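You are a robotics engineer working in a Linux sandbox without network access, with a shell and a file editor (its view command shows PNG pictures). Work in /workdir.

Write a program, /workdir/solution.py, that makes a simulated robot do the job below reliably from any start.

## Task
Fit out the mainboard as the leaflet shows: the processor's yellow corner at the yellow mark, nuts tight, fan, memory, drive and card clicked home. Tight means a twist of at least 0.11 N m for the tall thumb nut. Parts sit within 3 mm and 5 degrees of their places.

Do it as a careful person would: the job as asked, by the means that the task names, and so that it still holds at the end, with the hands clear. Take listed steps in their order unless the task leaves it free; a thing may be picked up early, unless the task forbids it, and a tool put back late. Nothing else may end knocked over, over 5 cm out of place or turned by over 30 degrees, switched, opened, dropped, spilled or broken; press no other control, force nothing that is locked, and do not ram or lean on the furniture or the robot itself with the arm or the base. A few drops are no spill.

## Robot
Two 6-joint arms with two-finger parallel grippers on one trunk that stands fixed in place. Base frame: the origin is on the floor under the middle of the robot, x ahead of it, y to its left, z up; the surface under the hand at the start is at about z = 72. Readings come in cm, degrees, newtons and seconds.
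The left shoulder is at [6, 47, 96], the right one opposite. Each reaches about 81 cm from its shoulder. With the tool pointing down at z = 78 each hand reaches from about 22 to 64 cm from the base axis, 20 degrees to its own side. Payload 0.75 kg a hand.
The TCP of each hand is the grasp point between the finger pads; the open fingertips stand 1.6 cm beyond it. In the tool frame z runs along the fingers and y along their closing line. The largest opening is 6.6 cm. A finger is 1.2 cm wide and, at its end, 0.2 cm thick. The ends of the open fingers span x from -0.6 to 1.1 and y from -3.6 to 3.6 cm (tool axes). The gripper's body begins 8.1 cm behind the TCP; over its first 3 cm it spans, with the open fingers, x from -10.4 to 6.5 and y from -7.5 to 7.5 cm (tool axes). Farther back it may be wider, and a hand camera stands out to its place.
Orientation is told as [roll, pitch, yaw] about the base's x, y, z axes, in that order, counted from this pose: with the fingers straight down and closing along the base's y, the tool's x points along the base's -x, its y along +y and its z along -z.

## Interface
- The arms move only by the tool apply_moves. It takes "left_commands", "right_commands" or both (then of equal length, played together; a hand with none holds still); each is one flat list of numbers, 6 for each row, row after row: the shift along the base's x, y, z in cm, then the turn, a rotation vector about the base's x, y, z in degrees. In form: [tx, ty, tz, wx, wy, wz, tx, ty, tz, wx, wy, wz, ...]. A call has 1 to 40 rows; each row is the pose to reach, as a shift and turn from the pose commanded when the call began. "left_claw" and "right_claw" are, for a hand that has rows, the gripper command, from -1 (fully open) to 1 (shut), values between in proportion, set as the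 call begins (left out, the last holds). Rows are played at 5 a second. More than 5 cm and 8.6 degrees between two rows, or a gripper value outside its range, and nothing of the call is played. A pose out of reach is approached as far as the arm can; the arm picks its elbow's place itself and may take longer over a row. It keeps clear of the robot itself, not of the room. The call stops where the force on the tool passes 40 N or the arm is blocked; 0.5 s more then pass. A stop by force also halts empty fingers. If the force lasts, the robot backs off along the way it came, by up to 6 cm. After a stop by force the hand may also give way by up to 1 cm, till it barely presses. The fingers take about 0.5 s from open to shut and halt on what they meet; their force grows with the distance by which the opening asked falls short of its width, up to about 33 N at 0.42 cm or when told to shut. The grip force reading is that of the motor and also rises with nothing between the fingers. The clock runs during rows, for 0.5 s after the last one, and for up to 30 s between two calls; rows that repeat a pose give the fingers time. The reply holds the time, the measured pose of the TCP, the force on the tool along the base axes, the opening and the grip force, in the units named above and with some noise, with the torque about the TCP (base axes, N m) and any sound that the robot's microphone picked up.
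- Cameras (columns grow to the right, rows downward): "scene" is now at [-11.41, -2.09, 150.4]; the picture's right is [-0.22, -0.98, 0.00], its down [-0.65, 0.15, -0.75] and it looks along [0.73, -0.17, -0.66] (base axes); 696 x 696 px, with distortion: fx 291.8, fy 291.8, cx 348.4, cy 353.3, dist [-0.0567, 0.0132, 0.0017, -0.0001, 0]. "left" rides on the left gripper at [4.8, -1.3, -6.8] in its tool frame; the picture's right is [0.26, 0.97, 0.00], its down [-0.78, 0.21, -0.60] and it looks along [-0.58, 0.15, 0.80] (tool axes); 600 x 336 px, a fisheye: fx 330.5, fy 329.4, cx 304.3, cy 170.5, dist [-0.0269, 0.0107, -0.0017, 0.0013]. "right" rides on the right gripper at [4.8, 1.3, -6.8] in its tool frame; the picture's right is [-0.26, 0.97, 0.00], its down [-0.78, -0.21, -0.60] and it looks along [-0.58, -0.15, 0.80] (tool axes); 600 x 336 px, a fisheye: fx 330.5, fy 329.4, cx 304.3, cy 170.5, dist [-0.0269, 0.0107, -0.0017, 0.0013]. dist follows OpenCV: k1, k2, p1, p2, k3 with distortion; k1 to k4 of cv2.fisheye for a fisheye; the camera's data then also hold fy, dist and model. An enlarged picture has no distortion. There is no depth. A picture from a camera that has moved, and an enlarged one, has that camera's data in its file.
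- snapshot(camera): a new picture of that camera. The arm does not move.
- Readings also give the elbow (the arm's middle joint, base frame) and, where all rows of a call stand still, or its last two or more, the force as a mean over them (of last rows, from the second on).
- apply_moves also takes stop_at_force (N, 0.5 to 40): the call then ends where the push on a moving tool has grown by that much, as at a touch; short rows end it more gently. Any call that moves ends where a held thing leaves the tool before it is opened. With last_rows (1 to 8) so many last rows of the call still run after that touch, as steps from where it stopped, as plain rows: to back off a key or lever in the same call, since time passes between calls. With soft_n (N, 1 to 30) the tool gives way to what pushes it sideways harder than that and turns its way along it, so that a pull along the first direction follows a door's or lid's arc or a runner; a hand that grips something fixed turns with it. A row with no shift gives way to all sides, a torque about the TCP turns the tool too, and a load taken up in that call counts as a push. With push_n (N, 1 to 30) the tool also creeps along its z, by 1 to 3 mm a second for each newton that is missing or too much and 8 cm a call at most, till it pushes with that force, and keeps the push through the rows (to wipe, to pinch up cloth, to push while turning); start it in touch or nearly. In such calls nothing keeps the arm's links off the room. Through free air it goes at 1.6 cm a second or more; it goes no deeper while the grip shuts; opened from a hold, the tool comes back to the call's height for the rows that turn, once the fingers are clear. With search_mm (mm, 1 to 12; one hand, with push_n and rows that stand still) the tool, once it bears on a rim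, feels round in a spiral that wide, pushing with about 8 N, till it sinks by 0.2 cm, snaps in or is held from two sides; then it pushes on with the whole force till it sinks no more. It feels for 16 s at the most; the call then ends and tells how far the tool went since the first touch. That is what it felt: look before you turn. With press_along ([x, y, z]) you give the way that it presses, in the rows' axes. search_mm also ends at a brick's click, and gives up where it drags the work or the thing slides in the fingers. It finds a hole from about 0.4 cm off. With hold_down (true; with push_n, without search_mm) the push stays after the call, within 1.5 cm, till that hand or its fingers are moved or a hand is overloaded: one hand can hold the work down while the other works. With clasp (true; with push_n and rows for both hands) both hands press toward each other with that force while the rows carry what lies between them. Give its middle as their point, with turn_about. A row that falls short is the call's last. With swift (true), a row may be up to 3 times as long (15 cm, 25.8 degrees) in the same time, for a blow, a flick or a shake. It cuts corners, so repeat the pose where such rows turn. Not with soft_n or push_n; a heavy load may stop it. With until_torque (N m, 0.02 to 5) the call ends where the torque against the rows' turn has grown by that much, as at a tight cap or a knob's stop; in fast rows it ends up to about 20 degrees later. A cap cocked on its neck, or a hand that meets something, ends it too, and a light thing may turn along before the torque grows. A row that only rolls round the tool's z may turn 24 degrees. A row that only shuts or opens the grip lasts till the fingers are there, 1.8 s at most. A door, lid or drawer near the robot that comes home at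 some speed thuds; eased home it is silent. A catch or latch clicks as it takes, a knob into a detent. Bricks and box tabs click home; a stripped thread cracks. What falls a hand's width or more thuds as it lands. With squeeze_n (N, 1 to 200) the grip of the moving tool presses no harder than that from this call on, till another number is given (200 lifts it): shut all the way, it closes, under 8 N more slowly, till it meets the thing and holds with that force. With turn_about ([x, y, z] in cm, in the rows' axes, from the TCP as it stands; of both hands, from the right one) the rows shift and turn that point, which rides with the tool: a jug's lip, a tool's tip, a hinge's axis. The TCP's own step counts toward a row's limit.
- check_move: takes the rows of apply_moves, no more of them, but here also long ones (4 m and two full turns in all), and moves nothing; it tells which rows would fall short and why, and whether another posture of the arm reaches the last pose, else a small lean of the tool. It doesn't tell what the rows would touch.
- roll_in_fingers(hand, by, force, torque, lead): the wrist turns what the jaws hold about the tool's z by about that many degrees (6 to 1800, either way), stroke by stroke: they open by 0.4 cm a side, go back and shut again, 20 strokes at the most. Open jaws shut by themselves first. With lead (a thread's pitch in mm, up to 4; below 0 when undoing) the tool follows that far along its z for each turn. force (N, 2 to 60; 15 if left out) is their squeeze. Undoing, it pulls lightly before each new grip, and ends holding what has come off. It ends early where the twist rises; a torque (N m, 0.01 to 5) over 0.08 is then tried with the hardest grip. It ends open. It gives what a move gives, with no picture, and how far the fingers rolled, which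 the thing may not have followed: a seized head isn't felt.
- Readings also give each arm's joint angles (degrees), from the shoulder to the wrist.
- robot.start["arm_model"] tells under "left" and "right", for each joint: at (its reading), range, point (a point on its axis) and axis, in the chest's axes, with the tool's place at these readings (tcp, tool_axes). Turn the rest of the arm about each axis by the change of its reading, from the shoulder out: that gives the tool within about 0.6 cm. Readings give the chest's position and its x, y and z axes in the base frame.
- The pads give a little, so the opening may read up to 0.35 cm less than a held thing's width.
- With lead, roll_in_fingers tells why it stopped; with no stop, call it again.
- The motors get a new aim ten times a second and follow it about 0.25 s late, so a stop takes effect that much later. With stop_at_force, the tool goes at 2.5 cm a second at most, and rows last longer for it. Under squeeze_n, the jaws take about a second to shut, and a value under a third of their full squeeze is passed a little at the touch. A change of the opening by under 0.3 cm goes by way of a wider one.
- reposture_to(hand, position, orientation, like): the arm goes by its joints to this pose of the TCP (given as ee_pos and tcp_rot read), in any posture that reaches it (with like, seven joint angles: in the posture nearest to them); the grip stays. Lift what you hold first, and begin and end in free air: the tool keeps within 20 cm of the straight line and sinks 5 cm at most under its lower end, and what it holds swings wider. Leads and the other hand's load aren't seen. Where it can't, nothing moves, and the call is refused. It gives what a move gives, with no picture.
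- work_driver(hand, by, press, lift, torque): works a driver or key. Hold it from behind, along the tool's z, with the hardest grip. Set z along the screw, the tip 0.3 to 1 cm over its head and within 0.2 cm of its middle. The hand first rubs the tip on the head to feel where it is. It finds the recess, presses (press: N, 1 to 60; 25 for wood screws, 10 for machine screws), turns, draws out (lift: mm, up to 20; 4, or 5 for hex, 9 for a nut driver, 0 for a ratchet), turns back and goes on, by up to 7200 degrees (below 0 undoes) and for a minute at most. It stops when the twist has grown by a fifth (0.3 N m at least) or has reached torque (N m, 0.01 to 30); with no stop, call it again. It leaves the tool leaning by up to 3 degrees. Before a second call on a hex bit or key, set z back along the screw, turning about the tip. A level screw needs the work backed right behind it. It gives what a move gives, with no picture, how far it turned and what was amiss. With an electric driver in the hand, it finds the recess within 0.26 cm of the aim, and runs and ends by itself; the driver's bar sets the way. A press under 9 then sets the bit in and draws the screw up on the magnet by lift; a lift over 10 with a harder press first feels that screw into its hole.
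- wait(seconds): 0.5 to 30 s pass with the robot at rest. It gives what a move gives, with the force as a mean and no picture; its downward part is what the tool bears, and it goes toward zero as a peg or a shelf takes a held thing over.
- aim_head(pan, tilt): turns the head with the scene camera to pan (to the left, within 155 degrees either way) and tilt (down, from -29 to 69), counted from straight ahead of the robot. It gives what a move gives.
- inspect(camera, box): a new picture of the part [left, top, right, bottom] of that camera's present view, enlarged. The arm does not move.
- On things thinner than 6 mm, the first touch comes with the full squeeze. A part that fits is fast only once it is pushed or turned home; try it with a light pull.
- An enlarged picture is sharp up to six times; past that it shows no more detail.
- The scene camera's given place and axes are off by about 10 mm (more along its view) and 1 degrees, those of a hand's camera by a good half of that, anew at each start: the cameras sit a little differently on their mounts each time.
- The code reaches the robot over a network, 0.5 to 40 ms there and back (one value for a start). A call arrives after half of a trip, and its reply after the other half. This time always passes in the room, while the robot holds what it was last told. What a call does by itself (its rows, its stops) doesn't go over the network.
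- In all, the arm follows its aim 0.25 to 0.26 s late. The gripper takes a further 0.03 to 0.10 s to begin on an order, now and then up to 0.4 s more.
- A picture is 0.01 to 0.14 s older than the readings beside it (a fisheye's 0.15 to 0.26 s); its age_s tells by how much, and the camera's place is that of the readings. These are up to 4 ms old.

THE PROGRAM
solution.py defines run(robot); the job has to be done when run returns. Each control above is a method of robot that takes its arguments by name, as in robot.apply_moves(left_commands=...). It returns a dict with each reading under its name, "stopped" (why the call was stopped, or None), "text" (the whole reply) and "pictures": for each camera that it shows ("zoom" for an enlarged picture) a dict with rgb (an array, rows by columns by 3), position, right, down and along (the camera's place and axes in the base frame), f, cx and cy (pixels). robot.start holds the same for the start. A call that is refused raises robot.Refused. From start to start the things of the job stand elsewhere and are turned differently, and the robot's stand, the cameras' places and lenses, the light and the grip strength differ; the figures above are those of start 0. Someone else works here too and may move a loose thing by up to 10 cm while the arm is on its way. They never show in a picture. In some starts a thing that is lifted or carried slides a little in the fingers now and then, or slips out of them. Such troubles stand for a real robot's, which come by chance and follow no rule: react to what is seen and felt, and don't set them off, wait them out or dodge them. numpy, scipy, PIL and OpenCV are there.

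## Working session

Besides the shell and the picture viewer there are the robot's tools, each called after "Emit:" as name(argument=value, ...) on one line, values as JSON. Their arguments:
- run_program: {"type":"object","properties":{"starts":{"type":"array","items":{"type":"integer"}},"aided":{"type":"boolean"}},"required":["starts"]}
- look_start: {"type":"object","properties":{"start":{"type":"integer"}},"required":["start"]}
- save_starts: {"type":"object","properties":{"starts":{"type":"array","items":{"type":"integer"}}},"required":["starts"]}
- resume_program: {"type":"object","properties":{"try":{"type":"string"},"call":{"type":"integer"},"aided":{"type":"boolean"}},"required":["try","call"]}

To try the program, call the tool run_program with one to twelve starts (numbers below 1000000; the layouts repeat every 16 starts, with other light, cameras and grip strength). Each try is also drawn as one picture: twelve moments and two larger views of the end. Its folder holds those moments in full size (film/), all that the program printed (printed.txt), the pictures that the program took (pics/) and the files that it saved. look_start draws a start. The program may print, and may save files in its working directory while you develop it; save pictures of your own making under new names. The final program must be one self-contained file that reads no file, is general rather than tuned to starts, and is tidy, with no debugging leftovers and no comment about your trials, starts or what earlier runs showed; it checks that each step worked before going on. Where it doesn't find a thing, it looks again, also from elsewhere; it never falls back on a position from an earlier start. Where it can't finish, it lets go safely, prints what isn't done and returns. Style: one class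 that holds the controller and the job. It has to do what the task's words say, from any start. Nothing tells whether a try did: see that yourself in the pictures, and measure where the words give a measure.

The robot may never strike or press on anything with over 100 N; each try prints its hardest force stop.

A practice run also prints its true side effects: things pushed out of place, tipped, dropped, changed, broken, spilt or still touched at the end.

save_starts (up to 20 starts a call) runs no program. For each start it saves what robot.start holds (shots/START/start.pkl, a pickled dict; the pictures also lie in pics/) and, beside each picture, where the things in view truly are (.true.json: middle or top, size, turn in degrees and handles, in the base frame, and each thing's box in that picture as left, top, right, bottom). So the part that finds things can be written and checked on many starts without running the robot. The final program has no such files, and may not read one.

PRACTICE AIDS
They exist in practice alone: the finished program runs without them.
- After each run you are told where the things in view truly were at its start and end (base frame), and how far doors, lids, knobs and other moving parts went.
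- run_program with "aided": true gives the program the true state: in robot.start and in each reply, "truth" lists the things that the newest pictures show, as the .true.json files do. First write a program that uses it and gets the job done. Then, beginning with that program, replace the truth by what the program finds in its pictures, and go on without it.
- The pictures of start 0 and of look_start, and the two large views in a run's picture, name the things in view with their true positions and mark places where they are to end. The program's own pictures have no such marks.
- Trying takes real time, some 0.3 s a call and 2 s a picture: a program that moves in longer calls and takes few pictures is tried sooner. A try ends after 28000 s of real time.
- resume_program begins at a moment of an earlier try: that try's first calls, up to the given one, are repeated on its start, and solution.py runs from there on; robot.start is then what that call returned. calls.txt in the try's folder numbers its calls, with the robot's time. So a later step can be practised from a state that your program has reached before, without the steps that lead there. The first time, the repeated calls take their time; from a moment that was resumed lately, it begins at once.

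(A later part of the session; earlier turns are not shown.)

View /workdir/view/m.png

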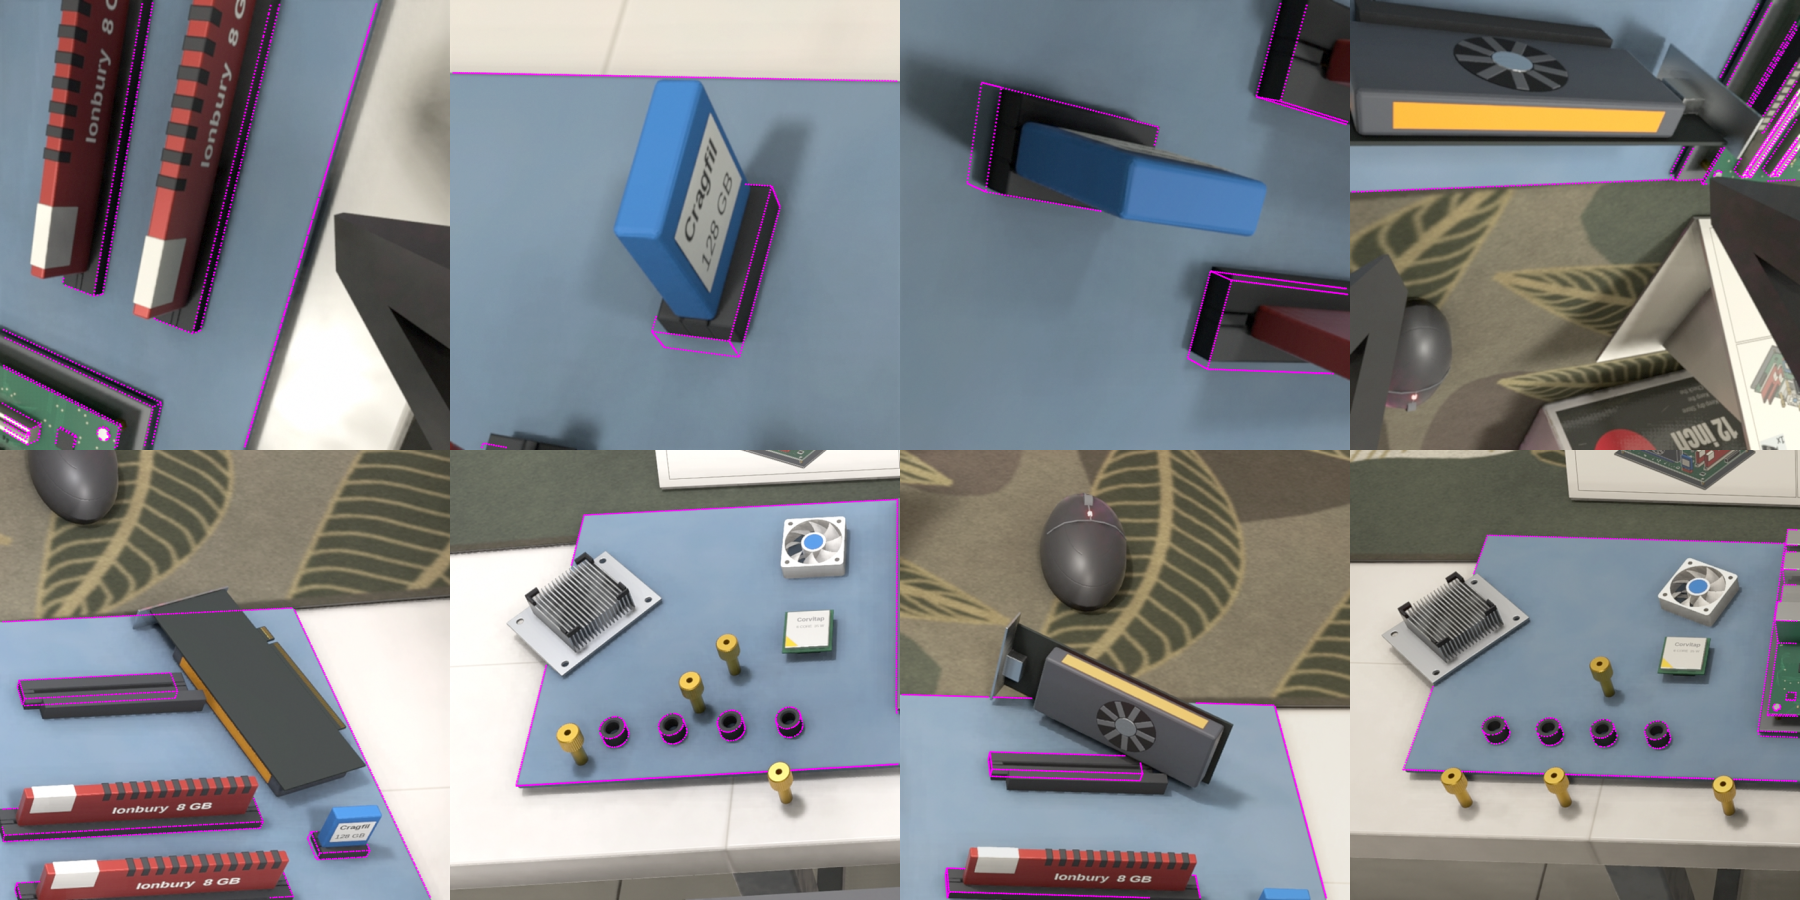

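```bash
cd /workdir; wc -l src/* dev/*.py; cat src/a_geo.py src/b_solids.py
```

```text
   72 src/a_geo.py
   94 src/b_solids.py
  142 src/c_models.py
  180 src/d_vision.py
   53 src/e_arm.py
  233 src/f_class.py
   41 dev/ba.py
   29 dev/exp_head.py
   19 dev/fake.py
   20 dev/harness.py
   45 dev/lib.py
   51 dev/sfm.py
    7 dev/t1.py
   11 dev/t10.py
    8 dev/t11.py
   17 dev/t12.py
   19 dev/t13.py
   15 dev/t2.py
   33 dev/t3.py
    7 dev/t4.py
   15 dev/t5.py
   15 dev/t6.py
    9 dev/t7.py
   56 dev/t8.py
   13 dev/t9.py
 1204 total
from types import SimpleNamespace as Record

import cv2
import numpy as np
from scipy.spatial import ConvexHull
from scipy.spatial.transform import Rotation

# ---------------------------------------------------------------- poses (4 x 4, cm)

X, Y, Z = np.eye(3)
DEG = np.pi / 180


def pose(at=(0, 0, 0), turn=(0, 0, 0)):
    """A pose from a place and a rotation, given as a matrix or as a rotation vector in degrees."""
    turn = np.array(turn, float)
    T = np.eye(4)
    T[:3, :3] = turn if turn.ndim == 2 else Rotation.from_rotvec(turn, degrees=True).as_matrix()
    T[:3, 3] = at
    return T


def offset(step):
    return pose(step[:3], step[3:])


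def inv(T):
    return np.linalg.inv(T)


def unit(v):
    return v / (np.linalg.norm(v, axis=-1, keepdims=True) + 1e-12)


def place(T, points):
    return np.asarray(points, float) @ T[:3, :3].T + T[:3, 3]


def nudge(T, step):
    """T shifted by step[:3] and turned about its own origin by step[3:] (degrees), in the outer axes."""
    return pose(T[:3, 3] + step[:3], pose(turn=step[3:])[:3, :3] @ T[:3, :3])


def step_to(goal, T):
    """The step that nudges T to goal."""
    turn = Rotation.from_matrix(goal[:3, :3] @ T[:3, :3].T).as_rotvec(degrees=True)
    return np.r_[goal[:3, 3] - T[:3, 3], turn]


def shifted(T, by):
    return pose(by) @ T


def spread(shift, turn):
    """The covariance of a step, from standard deviations in cm and degrees."""
    return np.diag(np.r_[np.broadcast_to(shift, 3), np.broadcast_to(turn, 3)].astype(float) ** 2)


def cross_matrix(v):
    return np.cross(np.asarray(v)[..., None, :], -np.eye(3))


def lever(offset):
    """Turns a step about one point into the same motion as a step about a point offset from it."""
    return np.block([[np.eye(3), -DEG * cross_matrix(offset)], [np.zeros((3, 3)), np.eye(3)]])


def spread_about(pivot, T, shift, turn):
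    """The covariance of steps of T when all that is seen may shift, and turn about the pivot."""
    carry = lever(T[:3, 3] - pivot)
    return carry @ spread(shift, turn) @ carry.T


# ---------------------------------------------------------------- shapes made of convex solids

FACES = 26


def box(x, y, z, colour):
    """A box between the given limits; a single number stands for plus and minus that."""
    x, y, z = [(-v, v) if np.isscalar(v) else v for v in (x, y, z)]
    return np.array([[a, b, c] for a in x for b in y for c in z], float), colour


def prism(outline, z, colour):
    return np.array([[a, b, c] for a, b in outline for c in z], float), colour


def disc(radius, z, colour, sides=FACES - 2):
    angles = np.arange(sides) * 2 * np.pi / sides
    return prism(radius * np.c_[np.cos(angles), np.sin(angles)], z, colour)


def moved(solids, at=(0, 0, 0), turn=(0, 0, 0)):
    T = pose(at, turn)
    return [(place(T, corners), colour) for corners, colour in solids]


def copies(solids, places):
    return [s for at in places for s in moved(solids, (*at, 0))]


def shape(solids, spacing=0.05):
    """Prepares solids for ray casting (face planes) and for fitting (points along their edges)."""
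    planes, edges, first = [], [], 0
    for corners, _ in solids:
        hull = ConvexHull(corners)
        faces = hull.equations[np.unique(hull.equations.round(5), axis=0, return_index=True)[1]]
        planes.append(np.r_[faces, np.repeat(faces[:1], FACES - len(faces), 0)])
        for f, others in enumerate(hull.neighbors):
            for k, g in enumerate(others):
                a, b = hull.equations[[f, g], :3]
                if g > f and a @ b < 0.9999:
                    edges.append([*(first + np.delete(hull.simplices[f], k)), *a, *b])
        first += len(corners)
    corners, edges = np.concatenate([c for c, _ in solids]), np.array(edges)
    ends = edges[:, :2].astype(int)
    run = corners[ends[:, 1]] - corners[ends[:, 0]]
    length = np.linalg.norm(run, axis=1)
    count = np.maximum(length / spacing, 1).astype(int) * (length > 0.03)
    edge = np.repeat(np.arange(len(edges)), count)
    part = (np.arange(len(edge)) - (np.cumsum(count) - count)[edge] + 0.5) / count[edge]
    low, high = (np.array([pick(c, 0) for c, _ in solids]) for pick in (np.min, np.max))
    return Record(planes=np.array(planes), colours=np.array([c for _, c in solids], float), low=low, high=high,
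                  corners=corners, points=corners[ends[edge, 0]] + part[:, None] * run[edge],
                  ends=ends[edge], part=part,
                  along=unit(run)[edge], weight=(length / np.maximum(count, 1))[edge],
                  normals=edges[edge, 2:].reshape(-1, 2, 3))


def cast(form, eye, rays):
    """Where rays from eye first meet a shape: the multiple of each ray, the solid and the face's normal."""
    rays32 = np.where(np.abs(rays) < 1e-9, 1e-9, rays).astype(np.float32)
    near, far = np.zeros((len(rays), len(form.low)), np.float32), np.float32(np.inf)
    for k in range(3):
        a, b = ((side[:, k] - eye[k]).astype(np.float32) / rays32[:, k, None] for side in (form.low, form.high))
        near, far = np.maximum(near, np.minimum(a, b)), np.minimum(far, np.maximum(a, b))
    ray, solid = np.nonzero(near <= far + 1e-5)
    slope = np.einsum('pfk,pk->pf', form.planes[solid, :, :3], rays[ray])
    slope[np.abs(slope) < 1e-12] = 1e-12
    reach = -(form.planes[..., :3] @ eye + form.planes[..., 3])[solid] / slope
    entry = np.where(slope < 0, reach, -np.inf)
    face, depth = entry.argmax(1), entry.max(1)
    hit = np.flatnonzero((depth > 0) & (depth <= np.where(slope > 0, reach, np.inf).min(1)))
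    hit = hit[np.argsort(-depth[hit])]
    out = Record(depth=np.full(len(rays), np.inf), solid=np.full(len(rays), -1), normal=np.zeros((len(rays), 3)))
    out.depth[ray[hit]], out.solid[ray[hit]] = depth[hit], solid[hit]
    out.normal[ray[hit]] = form.planes[solid[hit], face[hit], :3]
    return out



def distance(form, T, points, wide=1.0):
    """How near the points come to the boxes round a shape's solids; level distances count `wide` times less."""
    points = place(inv(T), points)
    scale = np.where(np.abs(T[2, :3]) > 0.7, 1, 1 / wide)
    points = points[(np.maximum(form.low.min(0) - points, points - form.high.max(0)) * scale).max(1) < 3]
    out = np.maximum(form.low - points[:, None], points[:, None] - form.high) * scale
    return np.min(np.linalg.norm(out.clip(0), axis=2) + out.max(2).clip(None, 0), initial=3)


def skin(form):
    """Points on the box round a shape, about a centimetre apart along its edges."""
    low, high = form.low.min(0), form.high.max(0)
    grid = np.stack(np.meshgrid(*(np.linspace(a, b, int(b - a) + 2) for a, b in zip(low, high))), -1).reshape(-1, 3)
    return grid[((grid == low) | (grid == high)).sum(1) > 1]
```

```bash
cd /workdir; cat src/c_models.py; cat dev/par.json; cat src/d_vision.py
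```

```text
# ---------------------------------------------------------------- the kit (cm; colours are RGB and 1 if matt, 0 if shiny)

GREEN, BLUE, BLACK, GREY = (35, 100, 65, 1), (85, 115, 150, 1), (35, 35, 35, 1), (85, 85, 85, 1)
WHITE, YELLOW, RED, METAL = (215, 212, 205, 1), (230, 175, 25, 1), (150, 35, 35, 1), (170, 170, 170, 0)
BRASS, NAVY, ORANGE, AZURE = (190, 140, 25, 1), (25, 55, 150, 1), (225, 145, 30, 1), (45, 115, 205, 1)
SCARLET, SLATE, ALLOY = (190, 50, 25, 1), (62, 62, 72, 1), (175, 175, 178, 1)

KIT_TOP, BOARD_TOP = 1.2, 3.2
SOCKET, STUDS, CARD_SLOT, DRIVE_PORT = (2.6, 1.4), (3, 3.9), (-6.8, 3), (-8, -6)
MEMORY_SLOTS = (1.6, -6.8), (1.6, -9.2)
CUPS = [(-10.8, 20 + 4.2 * k) for k in range(4)]
TIP = np.array([.36, 0, 1.5])


def slot(half_length, half_width, height, lip, groove, colour):
    """A connector along x: two walls whose inner sides slope down to a groove."""
    wall = [(groove, 0), (half_width, 0), (half_width, height), (lip, height), (groove, height - 1.5 * (lip - groove))]
    wall = moved([prism(wall, (-half_length, half_length), colour)], turn=np.c_[Y, Z, X])
    ends = copies([box(0.08, groove, (0, height - 0.05), colour)], [(k * (half_length - 0.08), 0) for k in (1, -1)])
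    return wall + moved(wall, turn=180 * Z) + ends


def corner_guides(outer, inner, start, z, colour):
    """Four angle pieces round a square."""
    pair = [box((start, outer), (inner, outer), z, colour), box((inner, outer), (start, inner), z, colour)]
    return [s for k in range(4) for s in moved(pair, turn=90 * k * Z)]


def square(x, y):
    return [(a * x, b * y) for a in (1, -1) for b in (1, -1)]


def mainboard():
    """The mainboard on its tray; the origin is on the table under its middle."""
    stud = [disc(.355, (0, .96), METAL, 6), disc(.19, (.96, 2.2), METAL)]
    socket = [box(2.2, 2.2, (0, .41), BLACK), *corner_guides(2.2, 1.91, 1, (.41, .68), BLACK)]
    parts = moved(socket + copies(stud, square(*STUDS)), (*SOCKET, 0))
    parts += copies(slot(7, .41, .73, .21, .1, WHITE), MEMORY_SLOTS)
    parts += moved(slot(4.6, .41, .77, .23, .1, NAVY), (*CARD_SLOT, 0), 90 * Z)
    parts += moved(slot(1.09, .54, .76, .35, .22, SCARLET), (*DRIVE_PORT, 0), 90 * Z)
    parts += [prism([(-.65, 4.65), (.56, 4.65), (-.65, 3.44)], (0, .02), YELLOW)]
    parts += moved([disc(1.1, (0, .33), BLACK), disc(1, (.33, .41), METAL)], (-4, 5, 0))
    parts += [box((-4.9, -2.9), (-2.7, .3), (0, P('csh', .4)), METAL), box((.5, 5.5), (-11.3, -10.5), (0, 1), BLACK)]
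    for x, y, half in ((-5, 9, .45), (-7.8, 9.8, .35), (-4, -4.5, .4), (-8.2, -3.6, .3), (-7, -9.5, .5)):
        parts += moved([box(half, half, (0, .1), BLACK)], (x, y, 0))
    parts += copies([box(.39, .39, (0, .58), GREY)], [(8.4, -1.9 + 1.25 * k) for k in range(7)])
    parts += copies([disc(.3, (0, .79), (*BLACK[:3], 0))], [(-.8 + 1.3 * k, 7.9) for k in range(7)])
    parts += copies([disc(.29, (0, .12), METAL)], square(8.9, 10.8))
    for x, height in (((-2.4, -.4), 2.8), ((.5, 2.7), 1.4), ((3.3, 5.3), 2.6), ((5.9, 7.7), 2.8)):
        parts += [box(x, (9.2, 11.4), (0, height), METAL)]
    return [box(10.25, 12.25, (KIT_TOP, 1.9), GREY), box(9.55, 11.45, (BOARD_TOP - .16, BOARD_TOP), GREEN),
            *moved(parts, BOARD_TOP * Z)]


def kit_board():
    """The blue board with its holders, in the mainboard's frame."""
    holders = copies([disc(.89, (0, 1.2), BLACK)], CUPS)
    holders += copies([box(P('rw', .7), P('rl', 7.4), (0, P('rh', .6)), BLACK)], [(P('rx', -10.3), -23.5), (P('rx', -10.3) + 5, -23.5)])
    holders += moved([box(P('ew', .75), P('el', 1.6), (0, P('eh', .6)), BLACK)], (-7.8, -35, 0))
    holders += moved([box(P('fw', .7), P('fl', 5.1), (0, P('fh', .6)), BLACK)], (P('fx', 4.2), P('fy', -24), 0))
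    holders += moved([box(P('pedw', 1.1), P('pedw', 1.1), (0, 1.0), BLACK)], (-3.3, 19, 0))
    return [box((-14.3, 10.7), 39, (P('kbot', .3), KIT_TOP), BLUE), *moved(holders, KIT_TOP * Z)]


def processor():
    return [box(1.9, 1.9, (0, .17), (25, 80, 45, 1)), box(1.63, 1.63, (.17, .46), WHITE),
            prism([(-1.58, 1.58), (-.6, 1.58), (-1.58, .6)], (.46, .47), YELLOW)]


def heatsink():
    plate, fins = P('hp', .45), P('hf', 2.4)
    return [box(3.7, 4.7, (0, plate), (*ALLOY[:3], 0)), box(P('hfl', 2.8), P('hfw', 2.8), (plate, fins), (105, 105, 105, 0)),
            *copies([disc(P('hr', .29), (plate - .01, plate + .003), (*GREY[:3], 0))], square(*STUDS)),
            *corner_guides(P('hgo', 2.85), P('hgi', 2.55), P('hgs', 1.7), (fins, P('hgh', 2.9)), BLACK)]


def nut():
    return [disc(P('ns', .45), (0, P('nh', 2.6)), BRASS), disc(.8, (P('nh', 2.6), P('nt2', 3.72)), BRASS), disc(P('nc', .71), (P('nt2', 3.72), 3.8), BRASS),
            disc(P('nb', .22), (3.79, 3.803), BLACK)]


def fan():
    frame = square(2.5, 2.28) + square(2.28, 2.5)
    return [prism(frame, (0, 1.5), WHITE), disc(2.36, (1.49, 1.502), (130, 128, 125, 0)),
            disc(.8, (1.49, 1.504), AZURE), *copies([disc(.2, (1.49, 1.503), BLACK)], square(2, 2))]


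def stick():
    """A memory stick along x, its label at -x."""
    half, top = P('sw', .33), P('st', 3.55)
    rib = [box(P('srw', .2), half + .015, (P('srz', 2.9), top + .015), (45, 40, 42, 1))]
    return [box(6.65, .08, (0, P('sb', .9)), BLACK), box(P('sl', 6.55), half, (P('sb', .9), top), RED),
            box((P('sla', -6.2), P('slb', -3.7)), half + .015, (P('slz', 2.3), top + .015), WHITE),
            *copies(rib, [(P('sr0', -1.9) + P('srs', .87) * k, 0) for k in range(11)])]


def drive():
    """The drive, its label toward -x."""
    half = P('vw', .4)
    return [box(P('vpw', .2), P('vpl', .9), (0, P('vb', .7)), BLACK), box(half, P('vl', 1.3), (P('vb', .7), P('vt', 3.6)), AZURE),
            box(half + .01, P('vll', 1.05), (P('vla', 1.2), P('vlb', 3.0)), WHITE)]


def card():
    """The graphics card: the origin is under its contacts, the bracket at +y, the fan toward -x."""
    face, top, dark = P('gf', -1.4), P('gt', 6.3), (42, 46, 42, 1)
    rotor = [disc(P('gfr', 2.0), (0, .01), (25, 25, 25, 0)), disc(P('gfh', .65), (0, .02), (130, 140, 155, 0))]
    return [box(.08, (P('gya', -7.4), P('gyb', 7.4)), (P('gb', .8), P('gpt', 6.8)), dark),
            box(.08, (P('gca', -4.5), P('gcb', 4.5)), (0, P('gb', .8)), (120, 95, 35, 0)),
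            box((face, -.08), (P('gsa', -7.0), P('gsb', 4.4)), (P('gs0', 1.2), top), SLATE),
            box((P('goa', -1.15), P('gob', -.35)), (P('goc', -6.0), P('god', 3.5)), (top, top + .01), ORANGE),
            box((P('gba', -1.5), P('gbb', .3)), (P('gyb', 7.4), P('gyb', 7.4) + .1), (P('gbc', .4), P('gbd', 7.0)), METAL),
            box((P('gpa', -1.0), -.08), (P('gpb', 6.2), P('gyb', 7.4)), (P('gpc', 2.8), P('gpd', 4.4)), METAL),
            *moved(rotor, (face, P('gfy', -1.3), P('gfz', 3.7)), -90 * Y)]



def fingers(gap):
    """Both fingers, in the tool's frame."""
    tip = [(x, y, 1.5) for x in (-.14, .86) for y in (0, .17)]
    wedge = np.array(tip + [(x, y, -4) for x in (-2.15, 1.94) for y in (.57, 2.66)])
    root = box((-2.3, 1.93), (.61, 2.72), (-8.1, -4), BLACK)[0]
    bulge = place(pose((1.64, 0, -5), -90 * X), disc(1.09, (.61, 2.72), BLACK, 12)[0])
    return [((corners + gap / 2 * Y) * [1, side, 1], BLACK) for side in (1, -1) for corners in (wedge, root, bulge)]


def surroundings():
    """The table, and the leaflet and whatever else stands behind the kit."""
    return [box(90, 90, (-9, 0), WHITE), box((16, 60), 90, (0, 9), WHITE), box((19, 60), 90, (9, 40), WHITE)]


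def gripper_points(gap):
    """Points on the outside of a gripper, for collision checks."""
    finger = [(x + k * dx, gap / 2 + y + k * dy, 1.55 - k) for k in (0, .4, .8, 1.3, 2, 3, 4.2, 5.5)
              for x, dx in ((-.2, -.37), (.36, 0), (.92, .2)) for y, dy in ((0, .1), (.2, .45))]
    finger += [(x, gap / 2 + y, z) for x in (-2.3, 2.8) for y in (.6, 2.7) for z in (-5, -8)]
    body = [(x, y, z) for x in (-3.3, 0, 3.3) for y in np.linspace(-7.5, 7.5, 7) for z in (-8.1, -12)]
    body += [(x, y, z) for x in (4, 6.6) for y in (-2.7, 0, 2.7) for z in (-6.3, -9.5)]
    body += [(x, y, z) for x in (-6, -8.2, -10.6) for y in (-2.5, 0, 2.5) for z in (-8.3, -15)]
    body += [(x, y, -23) for x, y in square(4, 4)]
    return np.r_[finger, np.array(finger) * [1, -1, 1], body]
{"top": 3.2, "p3h": 2.5787232976905115, "kxb": 10.7, "sk": 2.2, "skh": 0.4130229074362836, "ski": 1.9, "sks": 1.0, "skg": 0.6773992198531613, "hex": 0.35489263066131416, "hexh": 0.957943812643576, "studr": 0.19, "studh": 2.2057807573773567, "studx": 3.0, "study": 3.9, "sx": 2.6, "sy": 1.4, "ml": 6.9906805043826346, "mw": 0.40586014796866476, "mh": 0.7331604705462474, "mlip": 0.21103302064320564, "mx": 1.6, "my1": -6.8, "my2": -9.2, "cl": 4.593243267589598, "cw": 0.4130745489708454, "ch": 0.7646154593243125, "clip": 0.23256856332272727, "cx": -6.8, "cy": 3.0, "dl": 1.0894393926114934, "dw": 0.5361243289640436, "dh": 0.7625683066992233, "dlip": 0.35237784858707555, "dx": -8.0, "dy": -6.0, "tri": 1.2104350335136107, "trix": -0.6487416727514592, "triy": 4.657459202533688, "batr": 1.1026971515264274, "bath": 0.3312758158628598, "batr2": 0.9935557374109241, "bath2": 0.4102526280229911, "batx": -3.995307710931202, "baty": 5.00708045762063, "csl": 0.9888487482236507, "csw": 1.4994593046908322, "csh": 0.7024529935163115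, "csx": -3.9100117372374115, "csy": -1.1968611845364363, "pwl": 2.4829568084470637, "pww": 0.38946068054015026, "pwh": 0.9918998735143267, "pwx": 3.015131026006926, "pwy": -10.89914322405258, "k1x": -4.9995214159021755, "k1y": 9.016204120605353, "k1": 0.45493563779214263, "k2x": -7.802934599248297, "k2y": 9.814285054000818, "k2": 0.35494416238309767, "k3x": -4.0062787949755645, "k3y": -4.498304402792036, "k3": 0.40533770478291, "k4x": -8.202785097137838, "k4y": -3.5973465343752986, "k4": 0.3021710866908443, "k5x": -7.010106303874277, "k5y": -9.505634889509876, "k5": 0.5045466083745995, "kh": 0.1, "chw": 0.3902755433915584, "chh": 0.5737944065072175, "chx": 8.413630724825165, "chy": -1.8964223397414406, "chs": 1.2502967980326944, "cpr": 0.2954259655836142, "cph": 0.784794241991626, "cpx": -0.786890708952114, "cps": 1.3010758388796362, "cpy": 7.908869757827381, "scr": 0.2892699953266294, "sch": 0.11627823541090772, "scx": 8.910995577237983, "scy": 10.81071512105993, "p1a": -2.3746143982778873, "p1b": -0.3970585895019053, "p1h": 2.783159127227828, "p2a": 0.5333897655912284, "p2b": 2.7006919175199515, "p2h": 1.3766049298976464, "p3a": 3.333258547352396, "p3b": 5.313801492418551, "p4a": 5.930860859214293, "p4b": 7.721443349726702, "p4h": 2.776482617873674, "pya": 9.226191580460934, "pyb": 11.40258969353604, "tray": 1.9211656546627638, "bx": 9.556587403502968, "by": 11.448464555072041, "cupr": 0.883267394638362, "cuph": 1.2093736705945195, "cupx": -10.8, "cupy": 20, "cups": 4.2, "ry": -23.5, "ex": -7.8, "ey": -35, "kxa": -14.3, "kya": -39, "kyb": 39, "fz": 1.5029372536250443, "fty": 0.16879565697853452, "fxa": -0.13792437375116628, "fxb": 0.8555569409869309, "fnx": 1.9387505694197917, "fni": 0.5711942595440513, "fno": 2.662472253231508, "fmx": -2.1491391863044726, "frx": -2.2924195628532735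, "frb": 1.9331296219186673, "fri": 0.6112752412500906, "fro": 2.7162114575427188, "fbx": 1.6428930998371232, "fbz": -5.006064423152248, "fbr": 1.0893952946920424, "lid": 1.629263237594428, "lidh": 0.6170671178027561, "pm": 0.9833531322837816, "subh": 0.3248068865914466, "pmo": 1.5848305292687426, "fc": 2.2827363145113932, "fhr": 0.20383515929038656, "fr": 2.357656561747399, "fbh": 1.4659667201982969, "fho": 2.000055425304268, "hr": 0.296888215309585, "hfl": 2.824839709507778, "hft": 0.05, "hbw": 1.6, "hp0": 0.5212177460991253, "hfw": 2.8215464450215015, "hx": 3.0259616029070098, "hy": 3.9311513788393366, "hgo": 2.8258623267182146, "hgi": 2.564402690518638, "hgs": 1.757469868248636, "ns": 0.44991881427177494, "nh": 2.4917889371937667, "nb": 0.24126783384618336, "fb": 0.8082477007223705, "hp": 0.646054704121162, "hf": 2.4609708028425894, "nt2": 3.7139836995779185, "nc": 0.7114634323661113, "sw": 0.35242807012590593, "st": 3.6265159453180846, "srw": 0.19535377426749398, "srz": 2.9475302130064236, "sb": 0.779732323421776, "sl": 6.575885636965256, "sla": -6.155476088896112, "slb": -3.7800780576234216, "slz": 2.042210553120654, "sr0": -1.972546729362464, "srs": 0.7959525399688161, "gf": -1.3734918459845102, "gt": 6.080434245026772, "gfr": 2.0655693689129873, "gfh": 0.6770655843175768, "gya": -7.14062303888736, "gyb": 7.553079767654604, "gb": 0.8433677243214601, "gpt": 6.405262046513724, "gca": -4.500001150396156, "gcb": 4.69854977038336, "gsa": -7.03356476334628, "gsb": 4.572245263596432, "gs0": 1.2384679797067741, "goa": -1.1298385258694195, "gob": -0.31063620372330514, "goc": -6.080755089342506, "god": 3.722082490196476, "gba": -1.513931659399036, "gbb": 0.10692568056016326, "gbc": 0.3805036383441102, "gbd": 7.075329101220887, "gpa": -0.6358954562432337, "gpb": 6.151948435003581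, "gpc": 2.8172988829990544, "gpd": 4.1271383647362025, "gfy": -1.5587932445142738, "gfz": 3.5221299151927896, "vw": 0.4048016241681854, "vpw": 0.2, "vpl": 0.9, "vb": 0.7767831790348858, "vll": 1.0884082317380415, "vla": 1.2670035184577548, "vlb": 3.1322181624583014, "rw": 0.8999266097993815, "rl": 7.552107700857055, "rh": 0.6558337614969438, "rx": -10.317231309622608, "ew": 0.7252829830127795, "el": 1.445763600837894, "eh": 0.6590491554428355, "fw": 0.744834461839235, "fl": 4.807759443455591, "fh": 0.685618151691081, "fx": 4.405184487413309, "fy": -24.178660573188587, "pedw": 1.1611619528675114, "kbot": 1.1903297996010385}
# ---------------------------------------------------------------- fitting shapes to pictures


def view_of(picture):
    """A picture with its lens and its camera's pose as the robot gives it."""
    u, _, v = np.linalg.svd(np.c_[picture['right'], picture['down'], picture['along']])
    return Record(rgb=np.asarray(picture['rgb'], np.float32), pose=pose(picture['position'], u @ v),
                  f=np.array([picture['f'], picture.get('fy', picture['f'])]),
                  centre=np.array([picture['cx'], picture['cy']]), blurred={},
                  model=picture.get('model'), dist=picture.get('dist'), gain=np.ones(3), jaws=None)


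def project(view, points):
    seen = (points - view.pose[:3, 3]) @ view.pose[:3, :3]
    flat = seen[..., :2] / np.maximum(seen[..., 2:], 1e-3)
    r2 = np.minimum((flat ** 2).sum(-1, keepdims=True), 1e4) + 1e-12
    if view.model == 'fisheye':
        angle = np.arctan(np.sqrt(r2))
        flat = flat * angle * np.polyval([*view.dist[::-1], 1], angle ** 2) / np.sqrt(r2)
    elif view.model:
        k1, k2, p1, p2, k3 = view.dist
        flat = flat * (np.polyval([k3, k2, k1, 1], r2) + 2 * (flat @ [p2, p1])[..., None]) + r2 * [p2, p1]
    return view.centre + view.f * flat


def in_picture(view, pixels, margin=3):
    return ((pixels > margin) & (pixels < np.array(view.rgb.shape[1::-1]) - 1 - margin)).all(-1)


def frame(view, points):
    """A square box in the picture round the given points, as far as it has room."""
    pixels, size = project(view, np.asarray(points, float)), np.array(view.rgb.shape[1::-1])
    low, high = pixels.min(0).clip(0, size), pixels.max(0).clip(0, size)
    half = np.minimum(max((high - low).max(), size[0] / 12) / 2, size / 2)
    middle = ((low + high) / 2).clip(half, size - half)
    return [int(v) for v in (*(middle - half), *(middle + half))]


def colours_at(view, pixels, blur=0.6):
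    if blur not in view.blurred:
        view.blurred[blur] = cv2.GaussianBlur(view.rgb, (0, 0), blur)
    rows = pixels.reshape(len(pixels), -1, 2).astype(np.float32)
    found = cv2.remap(view.blurred[blur], rows, None, cv2.INTER_LINEAR, borderMode=cv2.BORDER_REPLICATE)
    return found.reshape(*pixels.shape[:-1], 3)


def look_along(view, things, rays):
    """The nearest of the things (shape, pose) on each ray: its number, depth, normal and shaded colour."""
    out = Record(thing=np.full(len(rays), -1), depth=np.full(len(rays), np.inf),
                 normal=np.zeros((len(rays), 3)), colour=np.zeros((len(rays), 4)))
    for k, (form, T) in enumerate(things):
        hit = cast(form, place(inv(T), view.pose[:3, 3]), rays @ T[:3, :3])
        nearer = hit.depth < out.depth
        out.thing[nearer], out.depth[nearer] = k, hit.depth[nearer]
        out.normal[nearer], out.colour[nearer] = hit.normal[nearer] @ T[:3, :3].T, form.colours[hit.solid[nearer]]
    out.colour[:, :3] *= 0.65 + 0.35 * out.normal[:, 2:].clip(0, 1)
    return out


def outline(view, form, T, others=(), side=1.2, count=700):
    """Points on the edges that a shape at T shows, with the colours to expect `side` pixels to either side."""
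    eye = view.pose[:3, 3]
    facing = np.einsum('nfk,nk->nf', form.normals, place(inv(T), eye) - form.points) > 0
    sharp = (form.normals[:, 0] * form.normals[:, 1]).sum(1) < 0.9
    index = np.flatnonzero((facing[:, 0] != facing[:, 1]) | (facing[:, 0] & sharp))
    points, along = place(T, form.points[index]), form.along[index] @ T[:3, :3].T
    pixels = project(view, points)
    run = (project(view, points + 0.01 * along) - pixels) / 0.01
    length = np.cumsum(np.linalg.norm(run, axis=1) * form.weight[index] * in_picture(view, pixels))
    gap = max(2.0, length[-1] / (2.5 * count))
    keep = np.flatnonzero(np.diff(length // gap, prepend=0))
    index, points, along, pixels, run = (a[keep] for a in (index, points, along, pixels, run))
    across, rays = unit(run[:, ::-1] * [1, -1]), points - eye
    aside = unit(np.cross(rays, along)) * 0.01
    aside *= side / ((project(view, points + aside) - pixels) * across).sum(1, keepdims=True)
    met = look_along(view, [(form, T), *others], np.r_[rays, rays + aside, rays - aside])
    thing, depth = met.thing.reshape(3, -1), met.depth.reshape(3, -1)
    normal, colour = met.normal.reshape(3, -1, 3), met.colour.reshape(3, -1, 4)
    slack = 1 - 0.04 / np.linalg.norm(rays, axis=1)
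    differ = (np.abs(colour[1] - colour[2]).sum(1) > 1) | ((normal[1] * normal[2]).sum(1) < 0.8)
    covered = ((thing[1:] > 0) & (depth[1:] < 1 - 12 * (1 - slack))).any(0)
    ok = (depth[0] > slack) & (differ | (thing[1] != thing[2])) & ~covered
    contrast = (colour[1, :, :3] - colour[2, :, :3]) * view.gain
    known = (colour[1:, :, 3] > 0).all(0) & (np.linalg.norm(contrast, axis=1) > 45)
    return Record(index=index[ok], points=points[ok], pixels=pixels[ok], across=across[ok], gap=gap,
                  contrast=(unit(contrast) * known[:, None])[ok], own=(thing[1:] == 0)[:, ok], colour=colour[1:, ok])


def sensitivity(view, edges, centre):
    """How the edge points move in the picture (2 x 6 each) as their shape is nudged about centre."""
    slopes = np.stack([project(view, edges.points + 0.01 * axis) - edges.pixels for axis in (X, Y, Z)], -1) / 0.01
    return np.concatenate([slopes, -DEG * slopes @ cross_matrix(edges.points - centre)], -1)


def strength(change, contrast):
    """The size of a change of colour, counting only the expected direction where there is one."""
    size = np.sqrt((change ** 2).sum(-1))
    return np.where(contrast.any(-1), (change * contrast).sum(-1).clip(0), 0.8 * size)


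def edge_marks(view, edges, reach):
    """For each edge point, the offsets and weights of the best few picture edges along its normal."""
    offsets = np.arange(-reach - 1.5, reach + 1.6, 0.5)
    line = edges.pixels[:, None] + offsets[:, None] * edges.across[:, None]
    along = edges.across[:, None, ::-1] * [1, -1]
    profile = sum(colours_at(view, line + k * along) for k in (-1.5, 0, 1.5)) / 3
    rise = strength(profile[:, 2:] - profile[:, :-2], edges.contrast[:, None])
    before, peak, after = rise[:, :-2], rise[:, 1:-1], rise[:, 2:]
    weight = peak / (peak + 2.5 + 0.04 * profile[:, 2:-2].mean(-1)) * ((peak >= before) & (peak > after))
    where = offsets[2:-2] + 0.25 * ((after - before) / np.maximum(2 * peak - before - after, 1e-6)).clip(-1, 1)
    best = np.argsort(-weight, 1)[:, :4]
    return np.take_along_axis(where, best, 1), np.take_along_axis(weight, best, 1) ** 2


def share_out(where, weight, width):
    """Shares each edge point among its marks: how far it is trusted, and the offset it asks for."""
    like = weight * np.exp(-0.5 * (where / width) ** 2)
    total = like.sum(1) + 1e-12
    return total / (total + 0.12), (like * where).sum(1) / total


def refine(view, form, T, prior, cov, others=(), reaches=(6, 3, 2)):
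    """Draws a shape from T onto the picture's edges, held by a prior pose with covariance cov."""
    stiff = inv(cov)
    for reach in reaches:
        edges = outline(view, form, T, others)
        if len(edges.index) < 12:
            return Record(pose=T, cov=cov, support=0.0, count=0, seen=0.0, score=0.0)
        where, weight = edge_marks(view, edges, reach)
        slopes = np.einsum('nk,nkj->nj', edges.across, sensitivity(view, edges, T[:3, 3]))
        off, step = step_to(T, prior), np.zeros(6)
        worth = min(edges.gap / 6, 1.0)
        for width in np.geomspace(reach / 2, max(reach / 5, 0.6), 7):
            trust, ask = share_out(where - (slopes @ step)[:, None], weight, width)
            info = (slopes.T * trust) @ slopes * worth / width ** 2
            step += np.linalg.solve(info + stiff, slopes.T @ (trust * ask) * worth / width ** 2 - stiff @ (off + step))
        T = nudge(T, step)
    agree = (weight * np.exp(-0.5 * ((where - (slopes @ step)[:, None]) / 0.7) ** 2)).max(1)
    agree = agree / (agree + 0.12) * 1.12
    strain = (off + step) @ stiff @ (off + step)
    return Record(pose=T, cov=inv(info / 4 + stiff), info=info / 4, support=agree.mean(), count=len(agree),
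                  seen=agree.sum() * edges.gap, score=agree.mean() - 0.002 * strain)


def match(view, edges, pixels, side):
    """How well the edges fit when put at each row of pixels, judged at a blur of about `side` pixels."""
    a, b = (colours_at(view, pixels + k * side * edges.across, 0.6 * side) for k in (1, -1))
    rise = strength(a - b, edges.contrast.astype(np.float32))
    return (rise / (rise + 8 + 0.08 * (a + b).mean(-1))).mean(1)


def fit(view, form, prior, cov, others=(), tries=3):
    """Finds a shape near its prior pose, searching as widely as the covariance asks."""
    edges = outline(view, form, prior, others, count=150)
    if len(edges.index) < 12:
        return refine(view, form, prior, prior, cov, others)
    root = np.linalg.cholesky(cov)
    doubt = np.sqrt(((sensitivity(view, edges, prior[:3, 3]) @ root) ** 2).sum((1, 2)).mean())
    starts = [prior]
    if doubt > 2.5:
        side = round(float(np.clip(doubt / 5, 1.5, 5)), 1)
        edges = outline(view, form, prior, others, side, 200)
        slopes = sensitivity(view, edges, prior[:3, 3]) @ root
        random = np.random.default_rng(0)
        draws, scale = random.normal(size=(2500, 6)) * 1.3, 1.3 * side / doubt
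        for _ in range(4):
            pixels = edges.pixels + np.tensordot(draws, slopes, (1, 2))
            value = match(view, edges, pixels, side) - 0.001 * (draws ** 2).sum(1)
            leaders = []
            for _ in range(10):
                leaders.append(value.argmax())
                value[np.abs(pixels[:, ::8] - pixels[leaders[-1], ::8]).mean((1, 2)) < 0.8 * side] = -1
            best = draws[leaders]
            draws = np.r_[best, np.repeat(best, 60, 0) + random.normal(size=(600, 6)) * scale]
            scale *= 0.7
        starts += [nudge(prior, root @ draw) for draw in best[:tries]]
    best = max((refine(view, form, T, prior, cov, others, (5, 3)) for T in starts), key=lambda found: found.score)
    return refine(view, form, best.pose, prior, cov, others, (2,))
```

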